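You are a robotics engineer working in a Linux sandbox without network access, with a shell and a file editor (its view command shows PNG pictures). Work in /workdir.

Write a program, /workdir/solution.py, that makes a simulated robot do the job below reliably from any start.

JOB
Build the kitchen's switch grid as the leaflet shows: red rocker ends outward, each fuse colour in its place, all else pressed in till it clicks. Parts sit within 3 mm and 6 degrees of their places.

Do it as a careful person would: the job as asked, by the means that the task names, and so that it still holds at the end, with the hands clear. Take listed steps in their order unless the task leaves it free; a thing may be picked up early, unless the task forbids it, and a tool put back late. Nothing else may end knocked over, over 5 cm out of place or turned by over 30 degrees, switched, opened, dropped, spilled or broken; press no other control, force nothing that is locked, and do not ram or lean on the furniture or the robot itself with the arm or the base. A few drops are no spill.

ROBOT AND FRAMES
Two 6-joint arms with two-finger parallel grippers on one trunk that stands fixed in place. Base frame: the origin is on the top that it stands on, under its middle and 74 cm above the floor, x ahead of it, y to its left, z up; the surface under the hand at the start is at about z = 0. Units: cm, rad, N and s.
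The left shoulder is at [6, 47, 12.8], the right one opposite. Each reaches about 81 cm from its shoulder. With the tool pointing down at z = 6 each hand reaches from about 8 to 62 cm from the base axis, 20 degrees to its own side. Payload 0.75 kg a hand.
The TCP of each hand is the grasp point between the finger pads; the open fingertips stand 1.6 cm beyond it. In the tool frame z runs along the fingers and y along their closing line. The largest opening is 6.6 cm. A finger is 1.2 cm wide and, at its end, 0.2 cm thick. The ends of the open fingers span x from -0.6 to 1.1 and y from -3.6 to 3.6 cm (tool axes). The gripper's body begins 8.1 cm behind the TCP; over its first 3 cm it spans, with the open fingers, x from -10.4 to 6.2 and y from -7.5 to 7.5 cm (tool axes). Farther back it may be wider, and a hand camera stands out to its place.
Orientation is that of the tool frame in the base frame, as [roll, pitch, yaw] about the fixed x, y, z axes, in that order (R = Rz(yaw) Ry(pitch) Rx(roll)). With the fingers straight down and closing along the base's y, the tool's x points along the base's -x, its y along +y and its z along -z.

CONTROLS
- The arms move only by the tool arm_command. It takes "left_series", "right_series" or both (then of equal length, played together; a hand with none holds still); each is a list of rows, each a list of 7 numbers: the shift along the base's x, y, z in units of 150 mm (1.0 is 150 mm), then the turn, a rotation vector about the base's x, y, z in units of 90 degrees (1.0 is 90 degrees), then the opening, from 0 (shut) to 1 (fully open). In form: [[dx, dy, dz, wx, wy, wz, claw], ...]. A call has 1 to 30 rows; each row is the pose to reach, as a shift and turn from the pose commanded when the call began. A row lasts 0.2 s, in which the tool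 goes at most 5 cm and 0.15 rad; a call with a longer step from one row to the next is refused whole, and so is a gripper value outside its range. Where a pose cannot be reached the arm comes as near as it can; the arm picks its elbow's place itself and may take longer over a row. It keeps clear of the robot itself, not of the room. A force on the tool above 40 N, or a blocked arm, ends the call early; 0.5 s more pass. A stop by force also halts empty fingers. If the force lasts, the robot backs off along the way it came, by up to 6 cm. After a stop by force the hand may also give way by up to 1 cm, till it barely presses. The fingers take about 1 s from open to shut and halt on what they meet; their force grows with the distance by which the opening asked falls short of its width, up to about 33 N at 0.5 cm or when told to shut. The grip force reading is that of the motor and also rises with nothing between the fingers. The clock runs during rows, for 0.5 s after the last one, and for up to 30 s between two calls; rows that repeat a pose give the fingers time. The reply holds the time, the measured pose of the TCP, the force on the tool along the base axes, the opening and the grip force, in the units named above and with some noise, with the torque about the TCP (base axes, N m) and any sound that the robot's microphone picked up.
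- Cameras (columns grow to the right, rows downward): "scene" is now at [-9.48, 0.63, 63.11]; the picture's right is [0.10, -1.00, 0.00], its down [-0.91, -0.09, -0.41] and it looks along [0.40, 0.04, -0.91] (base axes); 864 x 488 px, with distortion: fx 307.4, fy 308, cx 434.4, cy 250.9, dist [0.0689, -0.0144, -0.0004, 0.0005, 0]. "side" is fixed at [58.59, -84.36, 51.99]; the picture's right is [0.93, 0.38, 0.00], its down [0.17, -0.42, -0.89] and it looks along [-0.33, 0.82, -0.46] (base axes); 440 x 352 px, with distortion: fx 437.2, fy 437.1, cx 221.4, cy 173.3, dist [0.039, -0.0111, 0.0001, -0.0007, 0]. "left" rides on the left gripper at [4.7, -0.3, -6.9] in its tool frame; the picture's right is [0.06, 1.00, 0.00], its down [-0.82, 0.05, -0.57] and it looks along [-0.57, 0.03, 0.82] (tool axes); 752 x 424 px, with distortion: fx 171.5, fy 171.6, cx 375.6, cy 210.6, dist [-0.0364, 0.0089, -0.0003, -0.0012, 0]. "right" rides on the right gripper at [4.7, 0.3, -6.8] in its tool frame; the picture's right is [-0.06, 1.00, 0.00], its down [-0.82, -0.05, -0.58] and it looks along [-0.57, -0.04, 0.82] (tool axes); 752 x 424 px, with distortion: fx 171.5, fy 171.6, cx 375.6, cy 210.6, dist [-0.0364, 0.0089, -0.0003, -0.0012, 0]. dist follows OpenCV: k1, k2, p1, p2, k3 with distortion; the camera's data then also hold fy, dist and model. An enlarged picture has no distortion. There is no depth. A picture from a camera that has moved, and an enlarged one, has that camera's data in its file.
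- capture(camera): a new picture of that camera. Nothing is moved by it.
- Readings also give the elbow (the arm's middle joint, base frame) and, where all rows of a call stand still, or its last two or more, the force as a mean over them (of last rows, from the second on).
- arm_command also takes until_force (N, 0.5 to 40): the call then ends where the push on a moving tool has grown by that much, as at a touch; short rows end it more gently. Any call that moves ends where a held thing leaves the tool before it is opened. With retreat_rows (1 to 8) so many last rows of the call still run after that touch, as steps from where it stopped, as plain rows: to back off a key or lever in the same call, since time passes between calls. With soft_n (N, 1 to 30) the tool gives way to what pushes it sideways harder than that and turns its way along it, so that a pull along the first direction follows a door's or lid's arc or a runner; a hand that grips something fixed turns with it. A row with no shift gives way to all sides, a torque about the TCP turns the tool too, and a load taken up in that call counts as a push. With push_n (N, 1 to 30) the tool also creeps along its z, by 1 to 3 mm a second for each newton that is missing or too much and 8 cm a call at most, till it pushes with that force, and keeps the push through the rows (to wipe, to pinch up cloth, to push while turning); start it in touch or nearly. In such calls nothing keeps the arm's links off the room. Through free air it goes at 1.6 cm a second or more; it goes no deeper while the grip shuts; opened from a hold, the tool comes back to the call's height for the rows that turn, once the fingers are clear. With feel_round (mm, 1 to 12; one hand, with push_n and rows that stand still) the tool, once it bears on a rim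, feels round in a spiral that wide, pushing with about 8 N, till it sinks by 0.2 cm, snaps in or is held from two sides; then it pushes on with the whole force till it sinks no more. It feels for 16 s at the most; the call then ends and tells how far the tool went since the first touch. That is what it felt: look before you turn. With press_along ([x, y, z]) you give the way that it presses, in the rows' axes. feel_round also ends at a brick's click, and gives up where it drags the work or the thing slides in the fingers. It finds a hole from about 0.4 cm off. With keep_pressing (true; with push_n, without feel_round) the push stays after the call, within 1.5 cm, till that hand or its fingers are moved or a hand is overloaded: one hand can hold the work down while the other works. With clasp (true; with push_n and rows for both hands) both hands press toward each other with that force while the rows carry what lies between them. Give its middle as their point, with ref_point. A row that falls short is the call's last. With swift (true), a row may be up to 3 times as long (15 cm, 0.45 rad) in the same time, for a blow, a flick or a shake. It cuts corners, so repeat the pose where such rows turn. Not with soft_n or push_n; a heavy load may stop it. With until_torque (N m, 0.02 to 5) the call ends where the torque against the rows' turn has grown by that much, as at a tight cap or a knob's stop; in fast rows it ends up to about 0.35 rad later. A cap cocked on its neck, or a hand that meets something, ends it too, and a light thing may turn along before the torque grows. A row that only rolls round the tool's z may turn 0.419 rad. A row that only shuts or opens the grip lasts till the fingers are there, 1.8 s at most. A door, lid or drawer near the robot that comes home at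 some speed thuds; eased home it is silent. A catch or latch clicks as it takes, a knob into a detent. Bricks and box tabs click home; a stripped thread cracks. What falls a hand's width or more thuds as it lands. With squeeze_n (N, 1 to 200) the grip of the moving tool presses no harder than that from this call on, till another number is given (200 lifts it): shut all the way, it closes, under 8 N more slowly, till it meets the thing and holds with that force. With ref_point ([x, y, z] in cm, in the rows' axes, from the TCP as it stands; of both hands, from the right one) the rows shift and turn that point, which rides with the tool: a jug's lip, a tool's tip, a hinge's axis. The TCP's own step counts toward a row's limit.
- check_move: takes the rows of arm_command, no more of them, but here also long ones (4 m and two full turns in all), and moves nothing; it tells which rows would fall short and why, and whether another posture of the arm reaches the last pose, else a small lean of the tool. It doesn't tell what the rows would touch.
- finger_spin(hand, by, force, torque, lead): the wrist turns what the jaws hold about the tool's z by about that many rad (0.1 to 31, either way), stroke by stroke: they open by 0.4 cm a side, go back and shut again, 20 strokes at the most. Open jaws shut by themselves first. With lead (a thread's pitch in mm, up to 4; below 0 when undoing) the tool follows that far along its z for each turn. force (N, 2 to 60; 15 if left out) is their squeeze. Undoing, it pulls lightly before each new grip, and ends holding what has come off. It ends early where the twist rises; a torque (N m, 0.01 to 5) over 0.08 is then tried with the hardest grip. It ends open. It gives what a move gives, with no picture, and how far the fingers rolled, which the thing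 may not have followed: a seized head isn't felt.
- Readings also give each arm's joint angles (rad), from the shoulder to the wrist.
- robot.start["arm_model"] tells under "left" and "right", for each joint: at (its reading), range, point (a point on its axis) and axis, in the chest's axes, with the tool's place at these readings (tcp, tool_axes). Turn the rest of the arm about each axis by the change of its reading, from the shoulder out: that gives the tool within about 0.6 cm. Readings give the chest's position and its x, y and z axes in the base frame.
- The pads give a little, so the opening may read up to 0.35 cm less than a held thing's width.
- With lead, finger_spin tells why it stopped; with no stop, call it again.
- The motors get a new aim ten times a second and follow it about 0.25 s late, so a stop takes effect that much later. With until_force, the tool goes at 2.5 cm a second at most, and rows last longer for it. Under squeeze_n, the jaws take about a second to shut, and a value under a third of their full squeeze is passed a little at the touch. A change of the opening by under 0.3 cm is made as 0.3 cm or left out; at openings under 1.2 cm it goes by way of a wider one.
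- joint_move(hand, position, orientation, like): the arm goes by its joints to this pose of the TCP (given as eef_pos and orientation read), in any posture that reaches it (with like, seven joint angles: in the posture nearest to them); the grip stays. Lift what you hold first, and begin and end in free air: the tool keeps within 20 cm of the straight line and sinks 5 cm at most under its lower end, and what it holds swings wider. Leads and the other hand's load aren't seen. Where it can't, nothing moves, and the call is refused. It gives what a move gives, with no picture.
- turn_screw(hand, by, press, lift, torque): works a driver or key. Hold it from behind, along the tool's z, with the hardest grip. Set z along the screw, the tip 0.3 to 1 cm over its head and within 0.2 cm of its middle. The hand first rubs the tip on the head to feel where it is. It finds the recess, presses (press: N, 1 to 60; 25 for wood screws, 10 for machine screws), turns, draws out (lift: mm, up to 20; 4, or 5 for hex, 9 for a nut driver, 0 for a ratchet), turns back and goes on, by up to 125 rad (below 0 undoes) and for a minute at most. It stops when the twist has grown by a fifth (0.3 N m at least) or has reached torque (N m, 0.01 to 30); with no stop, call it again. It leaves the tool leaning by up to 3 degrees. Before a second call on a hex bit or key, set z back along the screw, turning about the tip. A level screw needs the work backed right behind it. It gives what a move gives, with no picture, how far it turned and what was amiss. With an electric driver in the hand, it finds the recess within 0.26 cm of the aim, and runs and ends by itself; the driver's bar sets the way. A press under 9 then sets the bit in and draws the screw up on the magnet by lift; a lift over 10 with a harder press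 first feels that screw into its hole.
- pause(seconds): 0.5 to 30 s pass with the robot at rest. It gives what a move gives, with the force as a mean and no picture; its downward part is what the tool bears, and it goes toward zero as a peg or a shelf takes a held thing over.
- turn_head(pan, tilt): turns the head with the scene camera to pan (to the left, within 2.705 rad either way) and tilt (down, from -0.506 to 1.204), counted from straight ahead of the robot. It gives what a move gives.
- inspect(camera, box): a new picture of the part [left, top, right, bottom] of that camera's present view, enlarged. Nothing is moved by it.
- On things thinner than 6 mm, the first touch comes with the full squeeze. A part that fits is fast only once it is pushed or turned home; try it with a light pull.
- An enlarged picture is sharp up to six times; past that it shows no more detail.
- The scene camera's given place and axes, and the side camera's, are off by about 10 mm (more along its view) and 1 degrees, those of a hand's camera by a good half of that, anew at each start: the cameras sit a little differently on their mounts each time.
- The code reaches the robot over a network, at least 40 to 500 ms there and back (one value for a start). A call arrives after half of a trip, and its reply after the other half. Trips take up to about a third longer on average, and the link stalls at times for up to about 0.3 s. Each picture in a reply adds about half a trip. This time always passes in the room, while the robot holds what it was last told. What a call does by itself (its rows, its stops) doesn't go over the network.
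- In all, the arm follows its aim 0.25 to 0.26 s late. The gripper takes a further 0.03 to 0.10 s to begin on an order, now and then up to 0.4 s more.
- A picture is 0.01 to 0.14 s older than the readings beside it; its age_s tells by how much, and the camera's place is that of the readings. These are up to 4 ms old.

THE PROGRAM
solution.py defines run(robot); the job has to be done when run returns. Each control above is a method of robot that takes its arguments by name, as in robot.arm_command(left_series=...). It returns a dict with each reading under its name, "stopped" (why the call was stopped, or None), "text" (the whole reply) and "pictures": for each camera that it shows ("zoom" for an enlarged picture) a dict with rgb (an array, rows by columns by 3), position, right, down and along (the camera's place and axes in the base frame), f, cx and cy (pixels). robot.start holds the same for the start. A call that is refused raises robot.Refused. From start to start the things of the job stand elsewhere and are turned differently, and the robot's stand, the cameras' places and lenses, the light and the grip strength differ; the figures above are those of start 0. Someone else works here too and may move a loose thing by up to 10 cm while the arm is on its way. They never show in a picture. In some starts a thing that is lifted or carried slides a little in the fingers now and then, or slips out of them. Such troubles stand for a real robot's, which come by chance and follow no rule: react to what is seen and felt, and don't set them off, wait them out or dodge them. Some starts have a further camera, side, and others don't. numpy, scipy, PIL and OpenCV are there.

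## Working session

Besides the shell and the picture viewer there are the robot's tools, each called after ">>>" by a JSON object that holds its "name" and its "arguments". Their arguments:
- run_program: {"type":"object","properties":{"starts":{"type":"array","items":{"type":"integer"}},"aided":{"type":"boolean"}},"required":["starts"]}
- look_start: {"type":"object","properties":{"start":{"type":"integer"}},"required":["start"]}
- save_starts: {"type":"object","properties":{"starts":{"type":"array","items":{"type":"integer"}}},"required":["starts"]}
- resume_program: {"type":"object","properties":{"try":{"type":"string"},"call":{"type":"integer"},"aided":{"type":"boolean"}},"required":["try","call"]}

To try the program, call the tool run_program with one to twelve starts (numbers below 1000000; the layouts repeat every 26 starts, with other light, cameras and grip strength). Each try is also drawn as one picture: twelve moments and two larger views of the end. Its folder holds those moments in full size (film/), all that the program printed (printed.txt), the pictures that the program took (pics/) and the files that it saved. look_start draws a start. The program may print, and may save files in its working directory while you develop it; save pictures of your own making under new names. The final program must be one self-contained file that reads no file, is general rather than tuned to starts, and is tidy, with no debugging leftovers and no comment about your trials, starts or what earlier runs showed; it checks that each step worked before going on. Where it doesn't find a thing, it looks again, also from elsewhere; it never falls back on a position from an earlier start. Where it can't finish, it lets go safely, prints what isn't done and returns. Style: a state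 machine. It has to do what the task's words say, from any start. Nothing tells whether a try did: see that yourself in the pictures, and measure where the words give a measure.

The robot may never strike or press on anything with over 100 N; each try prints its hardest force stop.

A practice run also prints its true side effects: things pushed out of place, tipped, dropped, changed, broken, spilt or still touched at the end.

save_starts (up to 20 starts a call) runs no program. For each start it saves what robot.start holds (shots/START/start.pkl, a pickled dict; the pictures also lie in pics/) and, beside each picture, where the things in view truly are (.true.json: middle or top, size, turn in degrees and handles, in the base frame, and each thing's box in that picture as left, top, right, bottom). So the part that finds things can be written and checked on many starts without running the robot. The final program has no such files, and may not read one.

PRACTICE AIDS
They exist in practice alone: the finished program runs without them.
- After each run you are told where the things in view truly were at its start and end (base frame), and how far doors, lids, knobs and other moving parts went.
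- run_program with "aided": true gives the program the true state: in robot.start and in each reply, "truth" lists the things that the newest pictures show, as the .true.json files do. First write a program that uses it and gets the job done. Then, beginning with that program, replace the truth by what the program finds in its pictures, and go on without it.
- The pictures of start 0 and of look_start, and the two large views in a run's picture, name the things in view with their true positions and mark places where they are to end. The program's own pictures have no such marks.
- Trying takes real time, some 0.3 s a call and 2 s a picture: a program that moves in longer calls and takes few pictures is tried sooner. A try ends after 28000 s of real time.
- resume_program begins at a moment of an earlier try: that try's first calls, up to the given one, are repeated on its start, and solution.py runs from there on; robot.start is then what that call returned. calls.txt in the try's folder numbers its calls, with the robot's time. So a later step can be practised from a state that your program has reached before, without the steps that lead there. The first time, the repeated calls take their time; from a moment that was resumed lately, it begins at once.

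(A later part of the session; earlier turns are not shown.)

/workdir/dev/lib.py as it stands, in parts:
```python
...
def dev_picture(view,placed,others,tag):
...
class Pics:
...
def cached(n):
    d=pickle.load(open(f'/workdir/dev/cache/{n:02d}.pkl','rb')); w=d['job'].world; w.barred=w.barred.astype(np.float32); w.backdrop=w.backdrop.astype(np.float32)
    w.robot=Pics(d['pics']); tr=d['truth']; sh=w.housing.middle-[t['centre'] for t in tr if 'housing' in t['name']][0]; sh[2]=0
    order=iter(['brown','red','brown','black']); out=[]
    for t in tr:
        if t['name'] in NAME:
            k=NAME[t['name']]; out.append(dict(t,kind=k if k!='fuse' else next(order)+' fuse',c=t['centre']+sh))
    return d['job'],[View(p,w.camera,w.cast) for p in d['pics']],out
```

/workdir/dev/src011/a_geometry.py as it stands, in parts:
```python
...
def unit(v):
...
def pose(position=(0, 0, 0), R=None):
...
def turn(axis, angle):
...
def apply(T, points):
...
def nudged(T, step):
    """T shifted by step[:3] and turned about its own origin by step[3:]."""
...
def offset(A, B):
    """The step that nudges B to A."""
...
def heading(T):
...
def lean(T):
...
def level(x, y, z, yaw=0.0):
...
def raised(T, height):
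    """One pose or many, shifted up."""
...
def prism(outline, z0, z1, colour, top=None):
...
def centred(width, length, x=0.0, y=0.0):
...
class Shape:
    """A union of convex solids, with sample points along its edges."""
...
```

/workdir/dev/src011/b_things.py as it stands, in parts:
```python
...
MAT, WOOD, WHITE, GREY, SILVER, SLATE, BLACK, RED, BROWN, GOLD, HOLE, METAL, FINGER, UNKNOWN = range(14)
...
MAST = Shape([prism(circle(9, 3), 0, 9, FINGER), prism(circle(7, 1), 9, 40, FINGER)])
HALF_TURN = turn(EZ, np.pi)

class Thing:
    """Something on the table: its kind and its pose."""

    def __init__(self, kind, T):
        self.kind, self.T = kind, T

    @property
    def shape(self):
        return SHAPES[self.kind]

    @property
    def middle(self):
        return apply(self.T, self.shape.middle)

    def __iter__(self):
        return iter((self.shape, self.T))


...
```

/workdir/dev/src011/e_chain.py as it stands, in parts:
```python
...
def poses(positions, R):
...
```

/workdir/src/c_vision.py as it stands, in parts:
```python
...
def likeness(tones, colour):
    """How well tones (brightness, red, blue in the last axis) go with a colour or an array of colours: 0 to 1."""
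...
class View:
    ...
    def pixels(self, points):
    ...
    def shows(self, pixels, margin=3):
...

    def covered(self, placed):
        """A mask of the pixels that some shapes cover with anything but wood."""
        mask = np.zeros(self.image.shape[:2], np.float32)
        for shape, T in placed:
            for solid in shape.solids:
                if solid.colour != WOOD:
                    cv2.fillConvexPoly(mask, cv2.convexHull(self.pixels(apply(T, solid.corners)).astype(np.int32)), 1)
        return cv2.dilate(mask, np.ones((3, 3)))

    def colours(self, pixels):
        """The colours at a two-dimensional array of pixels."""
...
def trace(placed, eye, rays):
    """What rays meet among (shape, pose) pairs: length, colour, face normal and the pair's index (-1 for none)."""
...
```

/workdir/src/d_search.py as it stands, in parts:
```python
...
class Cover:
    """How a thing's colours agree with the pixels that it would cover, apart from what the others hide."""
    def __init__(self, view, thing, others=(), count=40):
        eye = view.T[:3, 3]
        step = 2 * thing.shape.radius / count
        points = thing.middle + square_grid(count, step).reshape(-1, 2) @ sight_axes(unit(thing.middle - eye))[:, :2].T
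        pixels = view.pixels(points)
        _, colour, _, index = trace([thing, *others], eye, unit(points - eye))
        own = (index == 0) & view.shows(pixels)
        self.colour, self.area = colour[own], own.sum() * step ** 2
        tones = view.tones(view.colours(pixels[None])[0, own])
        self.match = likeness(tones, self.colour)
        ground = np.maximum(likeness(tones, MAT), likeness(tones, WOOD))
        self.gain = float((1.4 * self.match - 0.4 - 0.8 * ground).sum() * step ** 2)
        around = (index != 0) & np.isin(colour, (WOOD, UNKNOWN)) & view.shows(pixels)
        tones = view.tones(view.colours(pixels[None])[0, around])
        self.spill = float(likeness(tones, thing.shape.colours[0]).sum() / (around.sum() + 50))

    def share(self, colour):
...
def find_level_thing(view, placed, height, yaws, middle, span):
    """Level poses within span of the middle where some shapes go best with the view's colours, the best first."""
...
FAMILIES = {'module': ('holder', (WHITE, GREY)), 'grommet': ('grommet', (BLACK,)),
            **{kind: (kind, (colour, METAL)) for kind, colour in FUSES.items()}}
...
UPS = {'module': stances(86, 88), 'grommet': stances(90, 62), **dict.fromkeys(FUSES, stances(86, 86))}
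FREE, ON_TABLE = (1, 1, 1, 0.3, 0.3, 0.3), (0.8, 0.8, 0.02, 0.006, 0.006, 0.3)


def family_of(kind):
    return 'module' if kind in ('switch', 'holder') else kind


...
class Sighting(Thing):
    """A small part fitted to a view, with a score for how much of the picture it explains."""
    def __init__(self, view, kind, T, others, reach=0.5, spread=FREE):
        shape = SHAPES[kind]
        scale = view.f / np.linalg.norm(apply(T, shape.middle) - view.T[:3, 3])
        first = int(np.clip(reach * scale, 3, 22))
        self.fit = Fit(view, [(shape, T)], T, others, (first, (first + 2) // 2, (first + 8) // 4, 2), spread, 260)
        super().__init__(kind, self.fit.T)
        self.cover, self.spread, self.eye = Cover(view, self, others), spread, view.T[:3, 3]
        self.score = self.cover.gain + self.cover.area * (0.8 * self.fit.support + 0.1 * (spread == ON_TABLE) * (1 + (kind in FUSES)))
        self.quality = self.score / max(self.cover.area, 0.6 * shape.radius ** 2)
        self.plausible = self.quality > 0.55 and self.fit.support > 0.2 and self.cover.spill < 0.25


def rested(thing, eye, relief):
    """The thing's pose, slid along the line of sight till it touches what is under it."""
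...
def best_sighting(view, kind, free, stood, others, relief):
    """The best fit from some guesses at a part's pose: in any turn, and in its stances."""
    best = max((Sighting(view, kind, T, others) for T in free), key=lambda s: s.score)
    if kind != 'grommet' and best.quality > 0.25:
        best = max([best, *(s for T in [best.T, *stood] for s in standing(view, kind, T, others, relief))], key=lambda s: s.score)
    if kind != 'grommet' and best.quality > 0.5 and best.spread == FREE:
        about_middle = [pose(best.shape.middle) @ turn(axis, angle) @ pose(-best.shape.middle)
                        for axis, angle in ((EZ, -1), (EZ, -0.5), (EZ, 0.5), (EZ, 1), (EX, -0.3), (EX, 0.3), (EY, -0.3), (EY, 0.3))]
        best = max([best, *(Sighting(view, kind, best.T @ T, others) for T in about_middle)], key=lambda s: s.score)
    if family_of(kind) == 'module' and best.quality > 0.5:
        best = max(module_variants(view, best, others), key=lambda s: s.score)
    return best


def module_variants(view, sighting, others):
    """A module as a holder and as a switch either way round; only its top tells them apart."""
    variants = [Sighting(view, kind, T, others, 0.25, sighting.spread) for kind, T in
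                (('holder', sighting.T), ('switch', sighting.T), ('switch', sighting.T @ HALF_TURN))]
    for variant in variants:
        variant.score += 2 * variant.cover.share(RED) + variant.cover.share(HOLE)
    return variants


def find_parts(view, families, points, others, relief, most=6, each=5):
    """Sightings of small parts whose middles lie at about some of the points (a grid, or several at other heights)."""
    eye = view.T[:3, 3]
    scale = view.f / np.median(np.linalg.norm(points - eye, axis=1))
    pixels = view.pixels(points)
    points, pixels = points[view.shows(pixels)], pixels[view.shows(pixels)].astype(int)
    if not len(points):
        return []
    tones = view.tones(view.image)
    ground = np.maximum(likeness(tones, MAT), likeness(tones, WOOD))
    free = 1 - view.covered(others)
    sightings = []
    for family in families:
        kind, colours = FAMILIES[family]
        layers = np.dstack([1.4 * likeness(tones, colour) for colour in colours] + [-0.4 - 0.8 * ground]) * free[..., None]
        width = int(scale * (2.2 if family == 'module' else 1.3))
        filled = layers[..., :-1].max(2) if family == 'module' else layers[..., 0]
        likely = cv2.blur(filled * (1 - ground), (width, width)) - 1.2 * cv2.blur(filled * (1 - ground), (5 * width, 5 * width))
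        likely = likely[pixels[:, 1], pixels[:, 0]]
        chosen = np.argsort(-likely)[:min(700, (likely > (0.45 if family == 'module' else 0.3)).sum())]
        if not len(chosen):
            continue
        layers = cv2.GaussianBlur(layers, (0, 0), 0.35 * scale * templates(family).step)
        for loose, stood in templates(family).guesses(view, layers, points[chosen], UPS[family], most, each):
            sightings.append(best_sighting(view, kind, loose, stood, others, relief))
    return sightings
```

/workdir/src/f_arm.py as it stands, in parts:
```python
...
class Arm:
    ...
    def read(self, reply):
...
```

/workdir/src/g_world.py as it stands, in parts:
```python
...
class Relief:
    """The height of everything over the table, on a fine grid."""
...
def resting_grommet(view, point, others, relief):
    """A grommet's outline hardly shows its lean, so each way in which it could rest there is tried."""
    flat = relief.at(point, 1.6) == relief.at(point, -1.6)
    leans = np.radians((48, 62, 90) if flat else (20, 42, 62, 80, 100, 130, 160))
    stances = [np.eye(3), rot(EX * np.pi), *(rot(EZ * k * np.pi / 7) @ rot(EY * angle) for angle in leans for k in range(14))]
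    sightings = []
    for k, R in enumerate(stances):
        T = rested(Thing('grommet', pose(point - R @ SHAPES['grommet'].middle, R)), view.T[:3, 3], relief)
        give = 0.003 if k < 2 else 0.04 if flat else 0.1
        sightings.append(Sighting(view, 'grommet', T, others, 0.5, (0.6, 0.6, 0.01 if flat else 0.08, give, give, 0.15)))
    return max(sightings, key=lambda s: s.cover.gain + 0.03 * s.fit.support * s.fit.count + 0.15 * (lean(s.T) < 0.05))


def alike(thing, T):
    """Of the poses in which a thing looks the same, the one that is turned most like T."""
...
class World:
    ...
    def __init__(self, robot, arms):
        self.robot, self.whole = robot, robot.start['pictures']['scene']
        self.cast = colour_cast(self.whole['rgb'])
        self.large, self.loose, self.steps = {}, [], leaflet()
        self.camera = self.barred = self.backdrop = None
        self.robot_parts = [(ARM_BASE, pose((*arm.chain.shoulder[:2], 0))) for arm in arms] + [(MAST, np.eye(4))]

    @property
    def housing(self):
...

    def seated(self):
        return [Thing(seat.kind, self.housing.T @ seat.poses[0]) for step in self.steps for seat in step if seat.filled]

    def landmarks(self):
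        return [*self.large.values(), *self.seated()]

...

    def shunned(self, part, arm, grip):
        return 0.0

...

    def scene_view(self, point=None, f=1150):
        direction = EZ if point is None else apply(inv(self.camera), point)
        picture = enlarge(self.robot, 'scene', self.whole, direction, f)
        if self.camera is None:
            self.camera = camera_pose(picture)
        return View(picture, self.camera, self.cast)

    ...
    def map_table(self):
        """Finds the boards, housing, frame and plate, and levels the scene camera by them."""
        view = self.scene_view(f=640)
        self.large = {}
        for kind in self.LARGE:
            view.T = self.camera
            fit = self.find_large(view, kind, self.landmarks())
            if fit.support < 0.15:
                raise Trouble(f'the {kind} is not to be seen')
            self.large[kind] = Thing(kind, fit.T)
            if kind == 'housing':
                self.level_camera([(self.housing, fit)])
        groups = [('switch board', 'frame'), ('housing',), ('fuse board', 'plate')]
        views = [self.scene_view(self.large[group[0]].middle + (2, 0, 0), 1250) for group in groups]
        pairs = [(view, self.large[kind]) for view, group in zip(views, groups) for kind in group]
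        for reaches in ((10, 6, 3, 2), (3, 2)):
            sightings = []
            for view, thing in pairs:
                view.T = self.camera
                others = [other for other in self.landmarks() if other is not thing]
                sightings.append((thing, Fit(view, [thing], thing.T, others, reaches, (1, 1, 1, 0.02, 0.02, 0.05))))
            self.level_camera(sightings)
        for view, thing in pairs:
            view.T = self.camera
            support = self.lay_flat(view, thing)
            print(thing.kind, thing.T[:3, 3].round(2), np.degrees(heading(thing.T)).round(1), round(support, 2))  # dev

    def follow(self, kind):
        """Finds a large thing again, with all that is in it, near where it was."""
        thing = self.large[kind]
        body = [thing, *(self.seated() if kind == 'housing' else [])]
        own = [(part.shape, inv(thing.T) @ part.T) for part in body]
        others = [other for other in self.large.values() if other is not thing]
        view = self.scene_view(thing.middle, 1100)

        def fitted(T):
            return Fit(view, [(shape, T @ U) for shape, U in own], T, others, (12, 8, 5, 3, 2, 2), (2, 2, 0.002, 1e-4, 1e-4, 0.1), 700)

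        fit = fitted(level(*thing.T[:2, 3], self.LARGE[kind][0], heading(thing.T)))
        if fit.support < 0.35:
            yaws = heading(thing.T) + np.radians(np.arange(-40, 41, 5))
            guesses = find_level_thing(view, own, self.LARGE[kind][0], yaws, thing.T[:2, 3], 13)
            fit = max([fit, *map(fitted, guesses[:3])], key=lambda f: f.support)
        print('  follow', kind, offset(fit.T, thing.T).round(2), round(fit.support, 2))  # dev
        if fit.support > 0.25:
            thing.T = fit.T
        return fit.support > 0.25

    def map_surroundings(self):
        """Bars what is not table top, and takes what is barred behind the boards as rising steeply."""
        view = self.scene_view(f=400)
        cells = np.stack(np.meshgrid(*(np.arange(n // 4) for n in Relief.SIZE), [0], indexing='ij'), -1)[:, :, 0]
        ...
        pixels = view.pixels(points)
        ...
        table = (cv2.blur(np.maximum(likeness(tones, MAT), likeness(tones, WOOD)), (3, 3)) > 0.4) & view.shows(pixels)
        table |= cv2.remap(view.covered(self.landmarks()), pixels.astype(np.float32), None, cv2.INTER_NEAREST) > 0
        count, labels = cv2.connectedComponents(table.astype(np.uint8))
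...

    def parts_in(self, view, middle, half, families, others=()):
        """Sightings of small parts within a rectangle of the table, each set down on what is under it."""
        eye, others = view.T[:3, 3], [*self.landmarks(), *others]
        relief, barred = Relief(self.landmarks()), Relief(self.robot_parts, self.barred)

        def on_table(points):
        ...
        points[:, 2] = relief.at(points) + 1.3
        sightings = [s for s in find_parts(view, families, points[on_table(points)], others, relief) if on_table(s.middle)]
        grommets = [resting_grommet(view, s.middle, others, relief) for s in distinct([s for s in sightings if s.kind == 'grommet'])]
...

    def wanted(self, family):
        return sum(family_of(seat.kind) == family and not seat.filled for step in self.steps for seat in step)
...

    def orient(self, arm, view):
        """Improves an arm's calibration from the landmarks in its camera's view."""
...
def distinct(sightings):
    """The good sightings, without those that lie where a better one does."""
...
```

```bash
cd /workdir; cat dev/p3.py dev/p3.sh; grep -v '^  [a-z ]\{10\} \[' runs/011_start9/printed.txt | grep -v '^ *$' | grep -v settle | head -120 | cut -c1-170
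```

```text
# dry run of the planner over whole layouts
from lib import *
cv2.setNumThreads(1); V='-v' in sys.argv
for n in [int(a) for a in sys.argv[1:] if a!='-v']:
    job,vs,tr=cached(n); w=job.world; w.loose,_=pickle.load(open(f'cache/loose{n:02d}.pkl','rb')); t0=time.process_time(); picks=0; notes=[]
    while job.open_seats() and picks<36:
        seats=job.open_seats()
        parts=[p for p in [*w.loose,*w.large.values()] if any(p.kind==s.kind for s in seats)]
        for daring in (0,0.5,1.0):
            plans=[Planner(w,job.arms,p,[s for s in seats if s.kind==p.kind],daring).best() for p in parts]
            plan=min(filter(None,plans),key=lambda p:p.cost,default=None)
            if plan: break
        if not plan:
            notes.append('STUCK '+str([(p.kind,p.middle.round(1).tolist(),int(np.degrees(lean(p.T)))) for p in parts]))
            for s in seats: s.filled=True
            for p in parts: w.remove(p)
            continue
        picks+=1
        if V: dev_plan(plan)
        if daring or plan.cost>9.5: notes.append('%s %s tilt %d daring %.1f cost %.1f'%(plan.part.kind,plan.part.middle.round(0),np.degrees(lean(plan.part.T)),daring,plan.cost))
        w.remove(plan.part)
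        if plan.seat: plan.seat.filled=True
        else: w.add(Thing(plan.part.kind,plan.goal))
    print(n,'housing',w.housing.T[:2,3].round(0),int(np.degrees(heading(w.housing.T))),'picks',picks,'%.0fs'%(time.process_time()-t0),*notes,sep=' | ',flush=True)
export OMP_NUM_THREADS=1; cd /workdir/dev
python p3.py $(seq 0 12) > /tmp/a.log 2>&1 & python p3.py $(seq 13 25) > /tmp/b.log 2>&1; wait; cat /tmp/a.log /tmp/b.log
[0 0s] begin
switch board [34.22 29.64 -0.  ] -90.1 0.48
frame [39.77 29.68  2.9 ] -90.0 0.51
housing [30.9   3.42  0.  ] -87.9 0.59
fuse board [ 34.33 -22.31  -0.  ] -90.0 0.54
plate [ 40.59 -22.32   2.7 ] -90.0 0.51
[14 5s] calibrate
fingers right [ 0.76 -0.29 -0.75] [0.58, 0.57, 0.59]
    orient right blur 47 tries 0 sup 0.66 n 299 [ -2.5  -2.4   0.  -43.7  -3.6  43.3]
    orient right blur 11 tries 0 sup 0.65 n 385 [-1.1  1.6 -0.1 -4.1  1.4 -1.5]
    orient right blur 8 tries 0 sup 0.63 n 397 [-0.3 -0.4 -0.6 -3.8 -1.1 -0.4]
    orient right blur 5 tries 0 sup 0.61 n 228 [-0.1  0.4  0.3 -2.5  0.5  0.5]
fingers left [ 0.79 -0.77 -1.58] [0.64, 0.64, 0.64]
    orient left blur 48 tries 0 sup 0.55 n 244 [ -3.6   2.4  -0.4  53.4 -32.8 -50. ]
    orient left blur 11 tries 0 sup 0.57 n 359 [-1.5 -1.1 -1.4  3.5 -0.1 -1.6]
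    orient left blur 9 tries 0 sup 0.60 n 419 [ 0.4  0.9 -0.  -1.4  2.6 -2.1]
    orient left blur 5 tries 0 sup 0.55 n 285 [-0.8  1.3  0.  -3.   0.9 -1.5]
[31 44s] choose
[31 44s] approach
  PLAN left grommet [29.  26.6  2. ] tilt 0 w2.6 slant 0 -> 0 seat [30.8  6.8  1.9] cost 0.0
    orient left blur 8 tries 0 sup 0.52 n 187 [-0.1  0.4  0.1 -2.5 -0.1 -3.4]
    examine grommet q1.39 sup0.60 tilt 0 False [-0.8 -0.3 -0.  -0.  -0.   0.3]
[33 48s] grasp
    width 2.42 of 2.60 [-0.9 -0.1 -2.2  0.4  0.3  0. ]
[36 52s] line_up
    orient left blur 8 tries 0 sup 0.53 n 91 [-0.4 -0.1 -0.6 -0.2 -1.  -0. ]
    hold sup 0.73 n 85 [ 0.2  0.1 -0.3 -0.  -0.5  0.1]
    housing sup 0.54 n 133 [-0.  0.  0.  0.  0. -0.]
    over [-0.7  5.6 -0.6 -0.5 -0.2 -0.3]
[41 57s] insert
    enter [ 2.8 -1.9  6.3 -0.3 -0.3 -0.1] [ 0.6 -0.2  8.1]
    wiggle [ 2.7 -1.9  6.4 -0.1 -0.4  0. ] [ 4.8 -4.7  5.7]
    wiggle [ 2.6 -1.7  6.3  0.1 -0.4  0.2] [ 2.9 -3.7  7.2]
    wiggle [ 0.3 -1.4  1.5  0.5  0.1 -0.1] [ 2.8 -4.1  3.5]
    push 3 [ 0.3 -1.4  1.5  0.1 -0.2 -0.1] [ 2.5 -5.2  3.7] 2.42
    push 8 [ 0.2 -1.4  1.3 -0.1 -0.2 -0.1] [ 1.6 -4.   9.6] 2.42
    push 13 [ 0.1 -1.1  1.2  0.  -0.1 -0. ] [ 0.4 -2.1 14.1] 2.42
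    push 18 [ 0.2 -0.8  1.   0.1 -0.  -0.1] [ 2.2 -2.1 21.3] 2.42
    push 23 [ 0.4 -0.9  0.   0.1 -0.1 -0.1] [-0.2 -2.  25.2] 2.42
    push 28 [ 0.4 -1.  -0.1  0.1 -0.1 -0.1] [ 2.3 -4.  31.9] 2.42
[54 74s] press
    orient left blur 8 tries 0 sup 0.60 n 158 [-0.5  0.4 -0.2 -2.5 -3.5  0.1]
    push 3 [-2.2  1.3  0.2  0.2  0.4  0.1] [-0.4  1.1  9.5] 0.0
    push 8 [-2.1  1.2  0.2  0.4  0.3 -0. ] [-4.8  8.7 13.3] 0.0
    push 13 [-2.1  1.2  0.1  0.4  0.3 -0.1] [-2.4  3.4 17.8] 0.0
    push 18 [-2.   1.1  0.1  0.3  0.2 -0.2] [-0.8  0.8 24.3] 0.0
    push 23 [-2.   1.  -0.   0.3  0.2 -0. ] [-2.4  0.9 31.9] 0.0
    push 28 [-2.   0.9 -0.1  0.3  0.2 -0. ] [-2.4  2.8 38.4] 0.0
[67 87s] check_seat
    orient left blur 6 tries 0 sup 0.68 n 207 [-0.4 -0.  -0.4 -0.3 -3.4  0.1]
[68 87s] choose
[68 87s] approach
  PLAN left frame [39.8 29.7  2.5] tilt 0 w2.1 slant 0 -> 0 seat [30.9  3.4  6.3] cost 0.2
    orient left blur 8 tries 0 sup 0.51 n 343 [ 1.  -0.2  0.8 -0.6  3.1 -2.8]
[70 89s] grasp
    width 2.03 of 2.10 [-0.5 -1.2 -2.9 -0.1  0.4  0. ]
[75 95s] line_up
    orient left blur 3 tries 0 sup 0.63 n 100 [-0.4 -0.3  0.1 -3.8 -1.6  3.6]
    housing sup 0.49 n 155 [ 0.2 -0.1 -0.  -0.   0.  -0.1]
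    orient left blur 4 tries 0 sup 0.56 n 56 [-0.2  0.3  0.7 -0.5  0.6  0.3]
    hold sup 0.51 n 259 [-0.1  0.4 -0.1  0.4  0.1  0.1]
    over [ 5.3  3.2 12.8  0.   0.3  0.8]
    orient left blur 4 tries 0 sup 0.58 n 43 [ 0.2  0.1  0.7 -1.3  0.3 -0.8]
    hold sup 0.46 n 258 [-0.   0.1 -0.   0.   0.  -0. ]
    over [ 0.5  0.9  0.1 -0.1 -0.1  0.1]
[82 100s] insert
    enter [-0.2 -0.4  5.4  0.   0.1  0.1] [ 1.1 -0.8  1.2]
    push 3 [-0.2 -0.3  1.2 -0.2  0.   0.1] [ 2.7 -4.1 11.3] 2.03
    push 8 [-0.1 -0.2  1.1 -0.3 -0.1  0.1] [-1.9  2.9 12.3] 2.03
    push 13 [ 0.1 -0.4  0.6  0.1 -0.1 -0.1] [-3.1  3.7 17.5] 2.03
    push 18 [-0.  -0.8 -0.2  0.  -0.  -0. ] [ 2.7 -5.5 23.4] 2.03
    push 23 [ 0.  -0.9 -0.3 -0.2 -0.2 -0. ] [ 1.5 -5.3 30.6] 2.03
    push 28 [-0.  -0.9 -0.4 -0.2 -0.2 -0. ] [-1.7  1.1 34.6] 2.03
[92 111s] press
    orient left blur 7 tries 2 sup 0.37 n 152 [ 0.2  0.8 -0.  -1.4  2.3  1.3]
    push 3 [-0.6  0.4  1.2  0.1 -0.1 -0. ] [ 0.3 -0.2  2. ] 0.0
    push 8 [-0.8  0.8  0.4  0.1  0.  -0.1] [-3.1  4.1  6.7] 0.0
    push 13 [-0.8  0.7  0.4  0.1  0.  -0.1] [-2.1  3.2 13. ] 0.0
    push 18 [-0.8  0.6  0.3  0.1  0.  -0.1] [-2.2  2.  18.7] 0.0
    push 23 [-0.8  0.6  0.2  0.1 -0.1 -0.1] [ 1.4 -3.4 29.5] 0.0
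    push 28 [-0.8  0.6  0.2  0.  -0.1 -0.1] [-0.2  0.6 32.2] 0.0
[104 123s] check_seat
    orient left blur 5 tries 0 sup 0.41 n 221 [ 0.3  0.9 -0.  -5.6  1.1  0.6]
[105 123s] choose
[105 123s] approach
  PLAN left switch [37.1 43.7  2.4] tilt 12 w3.4 slant -12 -> 0 seat [34.1  2.1  6.3] cost 0.3
    orient left blur 9 tries 0 sup 0.80 n 63 [-0.   0.   0.1  0.8 -0.4 -2.5]
    examine switch q1.45 sup0.73 tilt 3 True [ 1.5  1.  -4.  13.3 -7.3 -0.9]
[108 129s] choose
[108 129s] approach
  PLAN left switch [37.3 43.9  2. ] tilt 3 w3.4 slant 3 -> 0 seat [34.1  2.1  6.3] cost 0.1
    orient left blur 10 tries 0 sup 0.94 n 47 [-0.1  0.  -0.1  0.6  0.3 -2. ]
    examine switch q1.21 sup0.47 tilt 1 True [-0.   0.1 -0.7 -2.9 -0.1 -0.3]
[110 132s] grasp
    width 3.90 of 3.40 [ 0.1 -0.7 -0.4 -0.1  0.4 -0.1]
[114 137s] approach
  PLAN left switch [37.3 43.9  1.9] tilt 1 w3.4 slant 1 -> 0 seat [34.1  2.1  6.3] cost 0.1
    orient left blur 10 tries 0 sup 0.94 n 48 [-0.1  0.  -0.1  0.6  0.3 -2. ]
    examine switch q1.25 sup0.51 tilt 0 True [ 3.2  0.4 -0.1 -0.3 -0.2  0.4]
[116 139s] grasp
    width 4.49 of 3.40 [-0.8  0.3 -2.4  0.   0.5 -0.1]
[120 144s] approach
  PLAN left switch [37.6 43.9  1.9] tilt 0 w3.4 slant 0 -> 0 seat [34.1  2.1  6.3] cost 0.1
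    orient left blur 10 tries 0 sup 0.94 n 47 [-0.2  0.3 -0.1  0.9  0.1 -2.3]
    examine switch q1.24 sup0.51 tilt 0 True [-0.6 -0.2  0.1  0.   0.  -0.3]
[122 146s] grasp
    width 3.28 of 3.40 [ 0.1  0.4 -0.3 -0.1  0.1 -0. ]
[127 151s] line_up
    orient left blur 6 tries 0 sup 0.43 n 195 [-0.4  0.7 -0.2 -4.4 -1.9 -0.2]
    hold sup 0.47 n 243 [-1.5  0.   0.6  0.2  1.6 -0. ]
    housing sup 0.42 n 394 [ 0.  -0.1  0.1  0.   0.  -0. ]
    over [-0.7 -3.  18.6  0.8 -0.3 -0. ]
    orient left blur 5 tries 0 sup 0.47 n 194 [-0.5  0.3  0.3 -4.1 -2.7  0.6]
    hold sup 0.45 n 244 [ 0.2  0.1  0.5 -0.3 -0.3  0. ]
    housing sup 0.46 n 340 [ 0.  -0.1  0.   0.1  0.1  0.1]
    over [ 1.3  1.6 -1.9 -0.3 -0.2 -0. ]
[137 162s] insert
    enter [-0.2 -0.1 19.2 -0.2  0.  -0.1] [ 0.1 -1.7  1.5]
    push 3 [-0.4 -0.   6.3 -0.3 -0.2  0. ] [ 1.6 -2.2 11.5] 3.28
    push 8 [-0.3 -0.2  5.1 -0.3 -0.2  0. ] [-1.1  1.6 15.6] 3.28
```

```bash
cd /workdir; python - <<'EOF'
import re
def sub(path, a, b, n=1):
    s=open(path).read(); assert s.count(a)>=1, (path,a); open(path,'w').write(s.replace(a,b) if n==0 else s.replace(a,b,n))
# shapes
sub('src/b_things.py', "HALF_TURN = ", "STAND = Shape([prism(centred(12.5, 12.5), 0, 2.1, WOOD)])    # the rails under the frame and the plate\nHALF_TURN = ")
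sub('src/b_things.py', '''    """Something on the table: its kind and its pose."""

    def __init__(self, kind, T):
        self.kind, self.T = kind, T
''', '''    """Something on the table: its kind, whether a close look has made that sure, and its pose."""

    def __init__(self, kind, T, sure=False):
        self.kind, self.T, self.sure = kind, T, sure
''')
# vision
sub('src/c_vision.py', '''    def covered(self, placed):
        """A mask of the pixels that some shapes cover with anything but wood."""
        mask = np.zeros(self.image.shape[:2], np.float32)
        for shape, T in placed:
            for solid in shape.solids:
                if solid.colour != WOOD:
                    cv2.fillConvexPoly(mask, cv2.convexHull(self.pixels(apply(T, solid.corners)).astype(np.int32)), 1)
        return cv2.dilate(mask, np.ones((3, 3)))
''', '''    def painted(self, placed):
        """For each pixel about the colour that some shapes give it, the mat's where they leave it free or are of wood."""
        canvas = np.full(self.image.shape[:2], MAT, np.uint8)
        solids = [(apply(T, solid.corners), solid.colour) for shape, T in placed for solid in shape.solids if solid.colour != WOOD]
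        for corners, colour in sorted(solids, key=lambda entry: entry[0][:, 2].max()):
            cv2.fillConvexPoly(canvas, cv2.convexHull(self.pixels(corners).astype(np.int32)), colour)
        return canvas
''')
sub('src/g_world.py', "cv2.remap(view.covered(self.landmarks()), pixels.astype(np.float32), None, cv2.INTER_NEAREST) > 0",
    "cv2.dilate(cv2.remap(view.painted(self.landmarks()), pixels.astype(np.float32), None, cv2.INTER_NEAREST), None) != MAT")
sub('src/d_search.py', '''def find_parts(view, families, points, others, relief, most=6, each=5):
    """Sightings of small parts whose middles lie at about some of the points (a grid, or several at other heights)."""
''', '''def find_parts(view, families, points, others, relief, most=6, each=5, thorough=False):
    """Sightings of small parts whose middles lie at about some of the points; if thorough, also in front of the others."""
''')
sub('src/d_search.py', '''    free = 1 - view.covered(others)
''', '''    expected = view.painted(others)
    explained = (expected != MAT) * (likeness(tones, expected) if thorough else np.float32(1))
    free = 1 - cv2.dilate(explained, None)
''')
sub('src/d_search.py', '''        _, colour, _, index = trace([thing, *others], eye, unit(points - eye))
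        own = (index == 0) & view.shows(pixels)
        self.colour, self.area = colour[own], own.sum() * step ** 2
        tones = view.tones(view.colours(pixels[None])[0, own])
        self.match = likeness(tones, self.colour)
        ground = np.maximum(likeness(tones, MAT), likeness(tones, WOOD))
        self.gain = float((1.4 * self.match - 0.4 - 0.8 * ground).sum() * step ** 2)
        around = (index != 0) & np.isin(colour, (WOOD, UNKNOWN)) & view.shows(pixels)
''', '''        (length, colour), (beyond, behind) = (trace(placed, eye, unit(points - eye))[:2] for placed in ([thing], others))
        own = (length < beyond) & view.shows(pixels)
        self.colour, self.area = colour[own], own.sum() * step ** 2
        tones = view.tones(view.colours(pixels[None])[0, own])
        self.match = likeness(tones, self.colour)
        ground = np.max([likeness(tones, MAT), likeness(tones, WOOD), 0.7 * likeness(tones, behind[own] % UNKNOWN)], 0, initial=0)
        self.gain = float((1.4 * self.match - 0.4 - 0.8 * ground).sum() * step ** 2)
        around = ~own & np.isin(behind, (WOOD, UNKNOWN)) & view.shows(pixels)
''')
sub('src/d_search.py', "(spread == ON_TABLE)", "(spread is ON_TABLE)")
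sub('src/d_search.py', "best.spread == FREE", "best.spread is FREE")
sub('src/d_search.py', "self.cover.spill < 0.25", "self.cover.spill < 0.1 + 0.5 * self.fit.support")
EOF
sed -n 1,60p dev/s8.py; cat dev/s8.sh
```

```text
# survey vs truth on cached layouts
from lib import *
import io,contextlib
DEV['pics']=False; cv2.setNumThreads(1)
ns=[int(a) for a in sys.argv[1:]] or range(26)
tot=dict(ok=0,off=0,missed=0,false=0); Q=[]
for n in ns:
    job,vs,tr=cached(n); w=job.world; t0=time.process_time()
    with contextlib.redirect_stdout(io.StringIO()): w.survey()
    used=set(); out=[]
    P=np.array([s.middle[:2] for s in w.loose]); 
    for it in range(3):
        C=np.array([t['c'][:2] for t in tr]); D=np.linalg.norm(P[:,None]-C,axis=2); m=D.min(1)<(1.5,0.6,0.4)[it]
        a,b=P[m]@(1,1j),C[D.argmin(1)[m]]@(1,1j); r=((a-a.mean())*np.conj(b-b.mean())).sum(); r/=abs(r)
        for t in tr: z=(t['c'][:2]@(1,1j)-b.mean())*r+a.mean(); t['c'][:2]=z.real,z.imag
    for s in w.loose:
        k=min(range(len(tr)),key=lambda k:np.linalg.norm(tr[k]['c']-s.middle)); t=tr[k]; e=s.middle-t['c']
        d='%-10s q%.2f sup%.2f spill%.2f tilt %3d %s'%(s.kind,s.quality,s.fit.support,s.cover.spill,np.degrees(lean(s.T)),s.middle.round(1))
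        if np.linalg.norm(e)>2 or k in used: tot['false']+=1; out.append('FALSE '+d); continue
        used.add(k); Q.append((s.kind,s.quality,s.fit.support,s.cover.spill))
        if np.linalg.norm(e)>0.5 or abs(np.degrees(lean(s.T))-t['tilt'])>8 or t['kind']!=s.kind: tot['off']+=1; out.append('off   '+d+' | %s %d %s'%(t['kind'],t['tilt'],e.round(1)))
        else: tot['ok']+=1
    for k,t in enumerate(tr):
        if k not in used: tot['missed']+=1; out.append('MISS  %s %s tilt %d'%(t['kind'],t['c'].round(1),t['tilt']))
    for o in out: print(n,o)
    pickle.dump((w.loose,tr),open(f'cache/loose{n:02d}.pkl','wb'))
print(tot,'%.1fs'%(time.process_time()-t0))
for k in sorted({q[0] for q in Q}): print(k,np.percentile([q[1:] for q in Q if q[0]==k],(0,10,50,100),axis=0).T.round(2).tolist())
export OMP_NUM_THREADS=1; cd /workdir/dev
python s8.py $(seq 0 12) > /tmp/a.log 2>&1 & python s8.py $(seq 13 25) > /tmp/b.log 2>&1; wait; cat /tmp/a.log /tmp/b.log
```

```bash
cd /workdir; python - <<'EOF'
def sub(path, a, b):
    s=open(path).read(); assert s.count(a)==1, (path,a,s.count(a)); open(path,'w').write(s.replace(a,b))
def between(path, a, b, new):
    s=open(path).read(); i=s.index(a); j=s.index(b,i) if b else len(s); open(path,'w').write(s[:i]+new+s[j:])
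D='src/d_search.py'; G='src/g_world.py'
sub(D,'''        ground = np.max([likeness(tones, MAT), likeness(tones, WOOD), 0.7 * likeness(tones, behind[own] % UNKNOWN)], 0, initial=0)
''','''        ground = np.maximum(likeness(tones, MAT), likeness(tones, WOOD))
        ground = np.maximum(ground, 0.7 * likeness(tones, behind[own]) * (behind[own] != UNKNOWN))
''')
sub(D,'''def family_of(kind):
''','''KINS = (('grommet',), ('frame',), ('switch', 'holder'), tuple(FUSES), ('plate',))


def kin_of(kind):
    """The kinds that can be taken for this one."""
    return next(kinds for kinds in KINS if kind in kinds)


def family_of(kind):
''')
sub(D,"0.006, 0.006, 0.3)\n\n\nKINS","0.006, 0.006, 0.3)\nKINS")
sub(D,"best = max(module_variants(view, best, others), key=lambda s: s.score)","best = variants(view, best, others)[0]")
between(D,'def module_variants','def find_parts','''def variants(view, sighting, others):
    """The part as each of its kin, and as a switch either way round, the likeliest first."""
    found = [Sighting(view, kind, sighting.T @ T, others, 0.25, sighting.spread) for kind in kin_of(sighting.kind)
             for T in [np.eye(4), HALF_TURN][:1 + (kind == 'switch')]]
    for variant in found:
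        if variant.kind not in FUSES:
            variant.score += 2 * variant.cover.share(RED) + variant.cover.share(HOLE)
    return sorted(found, key=lambda s: -s.score)


def identified(view, sighting, others, known):
    """The sighting as the kind that the view clearly shows, or else as the thing that it was known for."""
    found = variants(view, sighting, others)
    close = [s for s in found if s.score > found[0].score - 0.5]
    best = max(close, key=lambda s: (s.kind == known.kind, s.T[:3, 1] @ known.T[:3, 1]))
    best.sure = len(close) == 1 or (known.sure and best.kind == known.kind)
    print('    variants', [(s.kind, round(s.score, 2)) for s in found])  # dev
    return best


''')
sub(G,'''        self.camera = self.barred = self.backdrop = None
''','''        self.camera = self.barred = self.backdrop = None
        self.stands, self.misses, self.fumbles = [], [], []
''')
between(G,'    def seated(self):','    def landmarks','''    def seats(self, filled):
        return [seat for step in self.steps for seat in step if seat.filled == filled]

    def open_seats(self):
        """The empty seats of the first step that is not finished."""
        return next(filter(None, ([seat for seat in step if not seat.filled] for step in self.steps)), [])

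    def seated(self):
        return [Thing(seat.kind, self.housing.T @ seat.poses[0]) for seat in self.seats(True)]

''')
between(G,'    def shunned(','    def scene_view','''    def candidates(self):
        """The parts that may go in next; if there is none, one that may have been taken for another kind."""
        kinds = [seat.kind for seat in self.open_seats()]
        parts = [part for part in [*self.loose, *self.large.values()] if part.kind in kinds]
        if not parts:
            parts = [part for part in self.loose if part.kind in kin_of(kinds[0]) and not part.sure][-1:]
            for part in parts:
                part.kind = kinds[0]
        return sorted(parts, key=lambda part: lean(part.T) + 2 * self.missed(part))

    def missed(self, part):
        """How often a close look has not found a part at this one's place."""
        return sum(np.linalg.norm(middle - part.middle) < 1.5 for middle in self.misses)

    def shunned(self, tip):
        """A cost for gripping about where a grip has failed."""
        return sum(1 + 3 * (gap(tip, T)[1] < 0.2) for T in self.fumbles if np.linalg.norm(tip[:3, 3] - T[:3, 3]) < 1.5)

    def relief(self, without=None):
        things = [thing for thing in [*self.landmarks(), *self.loose] if thing is not without]
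        return Relief(things + self.stands + self.robot_parts, self.backdrop)

''')
sub(G,'''        view = self.scene_view(f=640)
        self.large = {}
''','''        self.camera, self.large = None, {}
        view = self.scene_view(f=640)
''')
sub(G,'''round(support, 2))  # dev

    def follow''','''round(support, 2))  # dev
        self.stands = [(STAND, raised(self.large[kind].T, -self.LARGE[kind][0])) for kind in ('frame', 'plate')]

    def follow''')
between(G,'    def follow(','    def map_surroundings','''    def follow(self, thing):
        """Finds a large thing again, with all that is in it, near where it was; only the housing is sure to be level."""
        standing_level = thing is self.housing
        own = [(part.shape, inv(thing.T) @ part.T) for part in [thing, *(self.seated() if standing_level else [])]]
        others = [other for other in (self.large.values() if standing_level else self.landmarks()) if other is not thing]
        spread = (2, 2, 0.002, 1e-4, 1e-4, 0.1) if standing_level else (2, 2, 2, 0.15, 0.15, 0.1)
        view = self.scene_view(thing.middle, 1000)

        def fitted(T):
            return Fit(view, [(shape, T @ U) for shape, U in own], T, others, (14, 9, 5, 3, 2, 2), spread, 600)

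        def rating(fit):
            cover = Cover(view, Thing(thing.kind, fit.T), others, 110)
            return fit.support + 0.2 * (cover.share(GOLD) + cover.share(HOLE))

        fit = fitted(thing.T)
        if fit.support < 0.38:
            yaws = heading(thing.T) + np.radians(np.arange(-45, 46, 5))
            guesses = [T for height in ((0,) if standing_level else (2.0, 6.0))
                       for T in find_level_thing(view, own, height, yaws, thing.T[:2, 3], 13)[:3]]
            fit = max([fit, *map(fitted, guesses)], key=lambda f: f.support)
            if fit.support < 0.38 and not standing_level:
                leans = [np.r_[0, 0, 0, angle * rot(EZ * k * np.pi / 4) @ EX] for angle in (0.3, 0.6) for k in range(8)]
                fit = max([fit, *(fitted(nudged(T, step)) for T in guesses[::3] for step in leans)], key=lambda f: f.support)
            fit = max([fit, *(fitted(fit.T @ turn(EZ, k * np.pi / 2)) for k in (1, 2, 3))], key=rating)
        print('  follow', thing.kind, offset(fit.T, thing.T).round(2), round(fit.support, 2))  # dev
        dev_picture(view, [(shape, fit.T @ U) for shape, U in own], others, 'follow')  # dev
        if fit.support > 0.25:
            thing.T = fit.T
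        return fit.support > 0.25

''')
sub(G,"def parts_in(self, view, middle, half, families, others=()):","def parts_in(self, view, middle, half, hand=(), thorough=False):")
sub(G,'''"""Sightings of small parts within a rectangle of the table, each set down on what is under it."""
        eye, others = view.T[:3, 3], [*self.landmarks(), *others]
''','''"""Sightings of wanted parts within a rectangle of the table, each set down on what is under it."""
        families = [family for family, (kind, _) in FAMILIES.items() if self.wanted(kin_of(kind))]
        eye, others = view.T[:3, 3], [*self.landmarks(), *hand]
''')
sub(G,"find_parts(view, families, points[on_table(points)], others, relief) if on_table(s.middle)]","find_parts(view, families, points[on_table(points)], others, relief, thorough=thorough)\n                     if on_table(s.middle)]")
between(G,'    def wanted(','    def orient','''    def wanted(self, kinds):
        return sum(seat.kind in kinds for seat in self.seats(False))

    def adopt(self, kept, sightings):
        """Makes the loose parts those kept and the best of the sightings, as many of each kin as are wanted."""
        fresh = [s for s in distinct(sightings) if self.missed(s) < 3 and all(np.linalg.norm(s.middle - part.middle) > 1.2 for part in kept)]
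        parts = kept + sorted(fresh, key=lambda s: self.missed(s) + 2 * s.cover.spill - s.quality - s.fit.support)
        self.loose = [part for kinds in KINS for part in [part for part in parts if part.kind in kinds][:self.wanted(kinds)]]
        for s in self.loose:  # dev
            print('  %-10s' % s.kind, s.middle.round(1), 'tilt %3d' % np.degrees(lean(s.T)), 'q%.2f sup%.2f' % (s.quality, s.fit.support) if s in fresh else 'kept')  # dev

    def survey(self):
        """Finds anew the loose parts that are still wanted."""
        sightings = [s for middle in self.TILES for s in self.parts_in(self.scene_view((*middle, 1), 1350), middle, (13, 18))]
        self.adopt([part for part in self.loose if part.sure], sightings)

    def examine(self, view, part, hand):
        """Corrects a part's pose, and its kind, from a close view; tells whether it is there."""
        others = [*hand, *(thing for thing in [*self.landmarks(), *self.loose] if thing is not part)]
        if part.kind in self.LARGE:
            fit = Fit(view, [part], part.T, others, (16, 10, 6, 3, 2, 2), (0.5, 0.5, 0.3, 0.03, 0.03, 0.05))
            print('    examine', part.kind, 'sup%.2f' % fit.support, (offset(fit.T, part.T) * (10, 10, 10, 57, 57, 57)).round(1))  # dev
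            dev_picture(view, [(part.shape, fit.T)], others, 'examine')  # dev
            if fit.support > 0.25:
                part.T = fit.T
            return fit.support > 0.25
        relief = Relief(self.landmarks())
        points = part.middle + np.array(list(itertools.product(*[np.arange(-2.5, 2.6, 0.33)] * 2, [0])))
        known = best_sighting(view, part.kind, [part.T], [], others, relief)
        best = max([known, *find_parts(view, [family_of(part.kind)], points, others, relief, 1, 4, True)], key=lambda s: s.score)
        best = known if known.score > 0.95 * best.score else best
        best = resting_grommet(view, best.middle, others, relief) if part.kind == 'grommet' else best
        best = identified(view, best, others, part)
        resting = rested(best, view.T[:3, 3], relief)
        print('    examine', best.kind, 'q%.2f sup%.2f spill%.2f tilt %d' % (best.quality, best.fit.support, best.cover.spill, np.degrees(lean(best.T))), best.spread is ON_TABLE, 'rest %.2f' % gap(resting, best.T)[0], (offset(alike(best, part.T), part.T) * (10, 10, 10, 57, 57, 57)).round(1))  # dev
        dev_picture(view, [best], others, 'examine')  # dev
        if best.plausible:
            best.T = resting if gap(resting, best.T)[0] < 0.4 else best.T
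            part.kind, part.T, part.sure = best.kind, alike(best, part.T), best.sure
        return best.plausible

''')
sub(G,"give = 0.003 if k < 2 else 0.04 if flat else 0.1","give = 0.003 if k < 2 else 0.04 if flat else 0.1")
EOF
bash dev/s8.sh 2>&1 | tail -30
```

```text
Traceback (most recent call last):
  File "/workdir/dev/s8.py", line 9, in <module>
    with contextlib.redirect_stdout(io.StringIO()): w.survey()
                                                    ~~~~~~~~^^
  File "/workdir/src/g_world.py", line 266, in survey
    self.adopt([part for part in self.loose if part.sure], sightings)
    ~~~~~~~~~~^^^^^^^^^^^^^^^^^^^^^^^^^^^^^^^^^^^^^^^^^^^^^^^^^^^^^^^
  File "/workdir/src/g_world.py", line 257, in adopt
    fresh = [s for s in distinct(sightings) if self.missed(s) < 3 and all(np.linalg.norm(s.middle - part.middle) > 1.2 for part in kept)]
                                               ~~~~~~~~~~~^^^
  File "/workdir/src/g_world.py", line 105, in missed
    return sum(np.linalg.norm(middle - part.middle) < 1.5 for middle in self.misses)
                                                                        ^^^^^^^^^^^
AttributeError: 'World' object has no attribute 'misses'. Did you mean: 'missed'?
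Traceback (most recent call last):
  File "/workdir/dev/s8.py", line 9, in <module>
    with contextlib.redirect_stdout(io.StringIO()): w.survey()
                                                    ~~~~~~~~^^
  File "/workdir/src/g_world.py", line 266, in survey
    self.adopt([part for part in self.loose if part.sure], sightings)
    ~~~~~~~~~~^^^^^^^^^^^^^^^^^^^^^^^^^^^^^^^^^^^^^^^^^^^^^^^^^^^^^^^
  File "/workdir/src/g_world.py", line 257, in adopt
    fresh = [s for s in distinct(sightings) if self.missed(s) < 3 and all(np.linalg.norm(s.middle - part.middle) > 1.2 for part in kept)]
                                               ~~~~~~~~~~~^^^
  File "/workdir/src/g_world.py", line 105, in missed
    return sum(np.linalg.norm(middle - part.middle) < 1.5 for middle in self.misses)
                                                                        ^^^^^^^^^^^
AttributeError: 'World' object has no attribute 'misses'. Did you mean: 'missed'?
```

```bash
cd /workdir; python - <<'EOF'
s=open('dev/lib.py').read()
s=s.replace("    w.robot=Pics(d['pics']);","    w.misses,w.fumbles,w.loose=[],[],[]; w.stands=[(STAND,raised(w.large[k].T,-w.LARGE[k][0])) for k in ('frame','plate')]\n    for t in w.large.values(): t.sure=False\n    w.robot=Pics(d['pics']);")
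open('dev/lib.py','w').write(s)
EOF
time bash dev/s8.sh 2>&1 | tail -30
```

```text
7 off   switch     q0.98 sup0.39 spill0.05 tilt  53 [37.5 38.3  2.4] | switch 53 [-0.2 -0.3  0.5]
{'ok': 181, 'off': 1, 'missed': 0, 'false': 0} 14.7s
black fuse [[0.76, 0.82, 1.1, 1.32], [0.36, 0.38, 0.46, 0.6], [0.03, 0.04, 0.06, 0.1]]
brown fuse [[0.86, 0.92, 1.05, 1.48], [0.3, 0.35, 0.51, 0.79], [0.0, 0.01, 0.07, 0.2]]
grommet [[1.02, 1.12, 1.35, 1.48], [0.4, 0.48, 0.68, 0.81], [0.05, 0.07, 0.1, 0.15]]
holder [[1.19, 1.26, 1.34, 1.54], [0.47, 0.49, 0.56, 0.73], [0.01, 0.01, 0.03, 0.08]]
red fuse [[1.22, 1.31, 1.38, 1.52], [0.36, 0.45, 0.49, 0.63], [0.04, 0.05, 0.07, 0.09]]
switch [[0.98, 1.26, 1.4, 1.58], [0.37, 0.45, 0.59, 0.79], [0.01, 0.02, 0.03, 0.05]]
20 off   grommet    q1.08 sup0.40 spill0.12 tilt 124 [17.8 16.9  1.4] | grommet 90 [-0.1  0.   0.1]
25 off   grommet    q1.08 sup0.45 spill0.07 tilt 101 [45.1  8.2  1.4] | grommet 62 [-0.2  0.   0.2]
25 off   brown fuse q0.76 sup0.39 spill0.09 tilt   0 [ 22.2 -43.8   1.8] | brown fuse 0 [ 0.6 -0.8 -1.2]
{'ok': 179, 'off': 3, 'missed': 0, 'false': 0} 15.8s
black fuse [[0.78, 0.9, 1.11, 1.3], [0.33, 0.37, 0.42, 0.54], [0.03, 0.04, 0.06, 0.13]]
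brown fuse [[0.68, 0.75, 1.13, 1.3], [0.26, 0.34, 0.5, 0.68], [0.0, 0.0, 0.06, 0.16]]
grommet [[0.9, 1.08, 1.35, 1.44], [0.29, 0.42, 0.67, 0.76], [0.06, 0.07, 0.1, 0.17]]
holder [[1.17, 1.27, 1.39, 1.58], [0.46, 0.49, 0.63, 0.83], [0.01, 0.02, 0.03, 0.16]]
red fuse [[1.25, 1.26, 1.29, 1.49], [0.4, 0.41, 0.47, 0.63], [0.03, 0.04, 0.05, 0.07]]
switch [[1.14, 1.24, 1.38, 1.54], [0.4, 0.44, 0.59, 0.76], [0.02, 0.02, 0.03, 0.04]]
real	3m20.050s
user	6m33.496s
sys	0m0.679s
```

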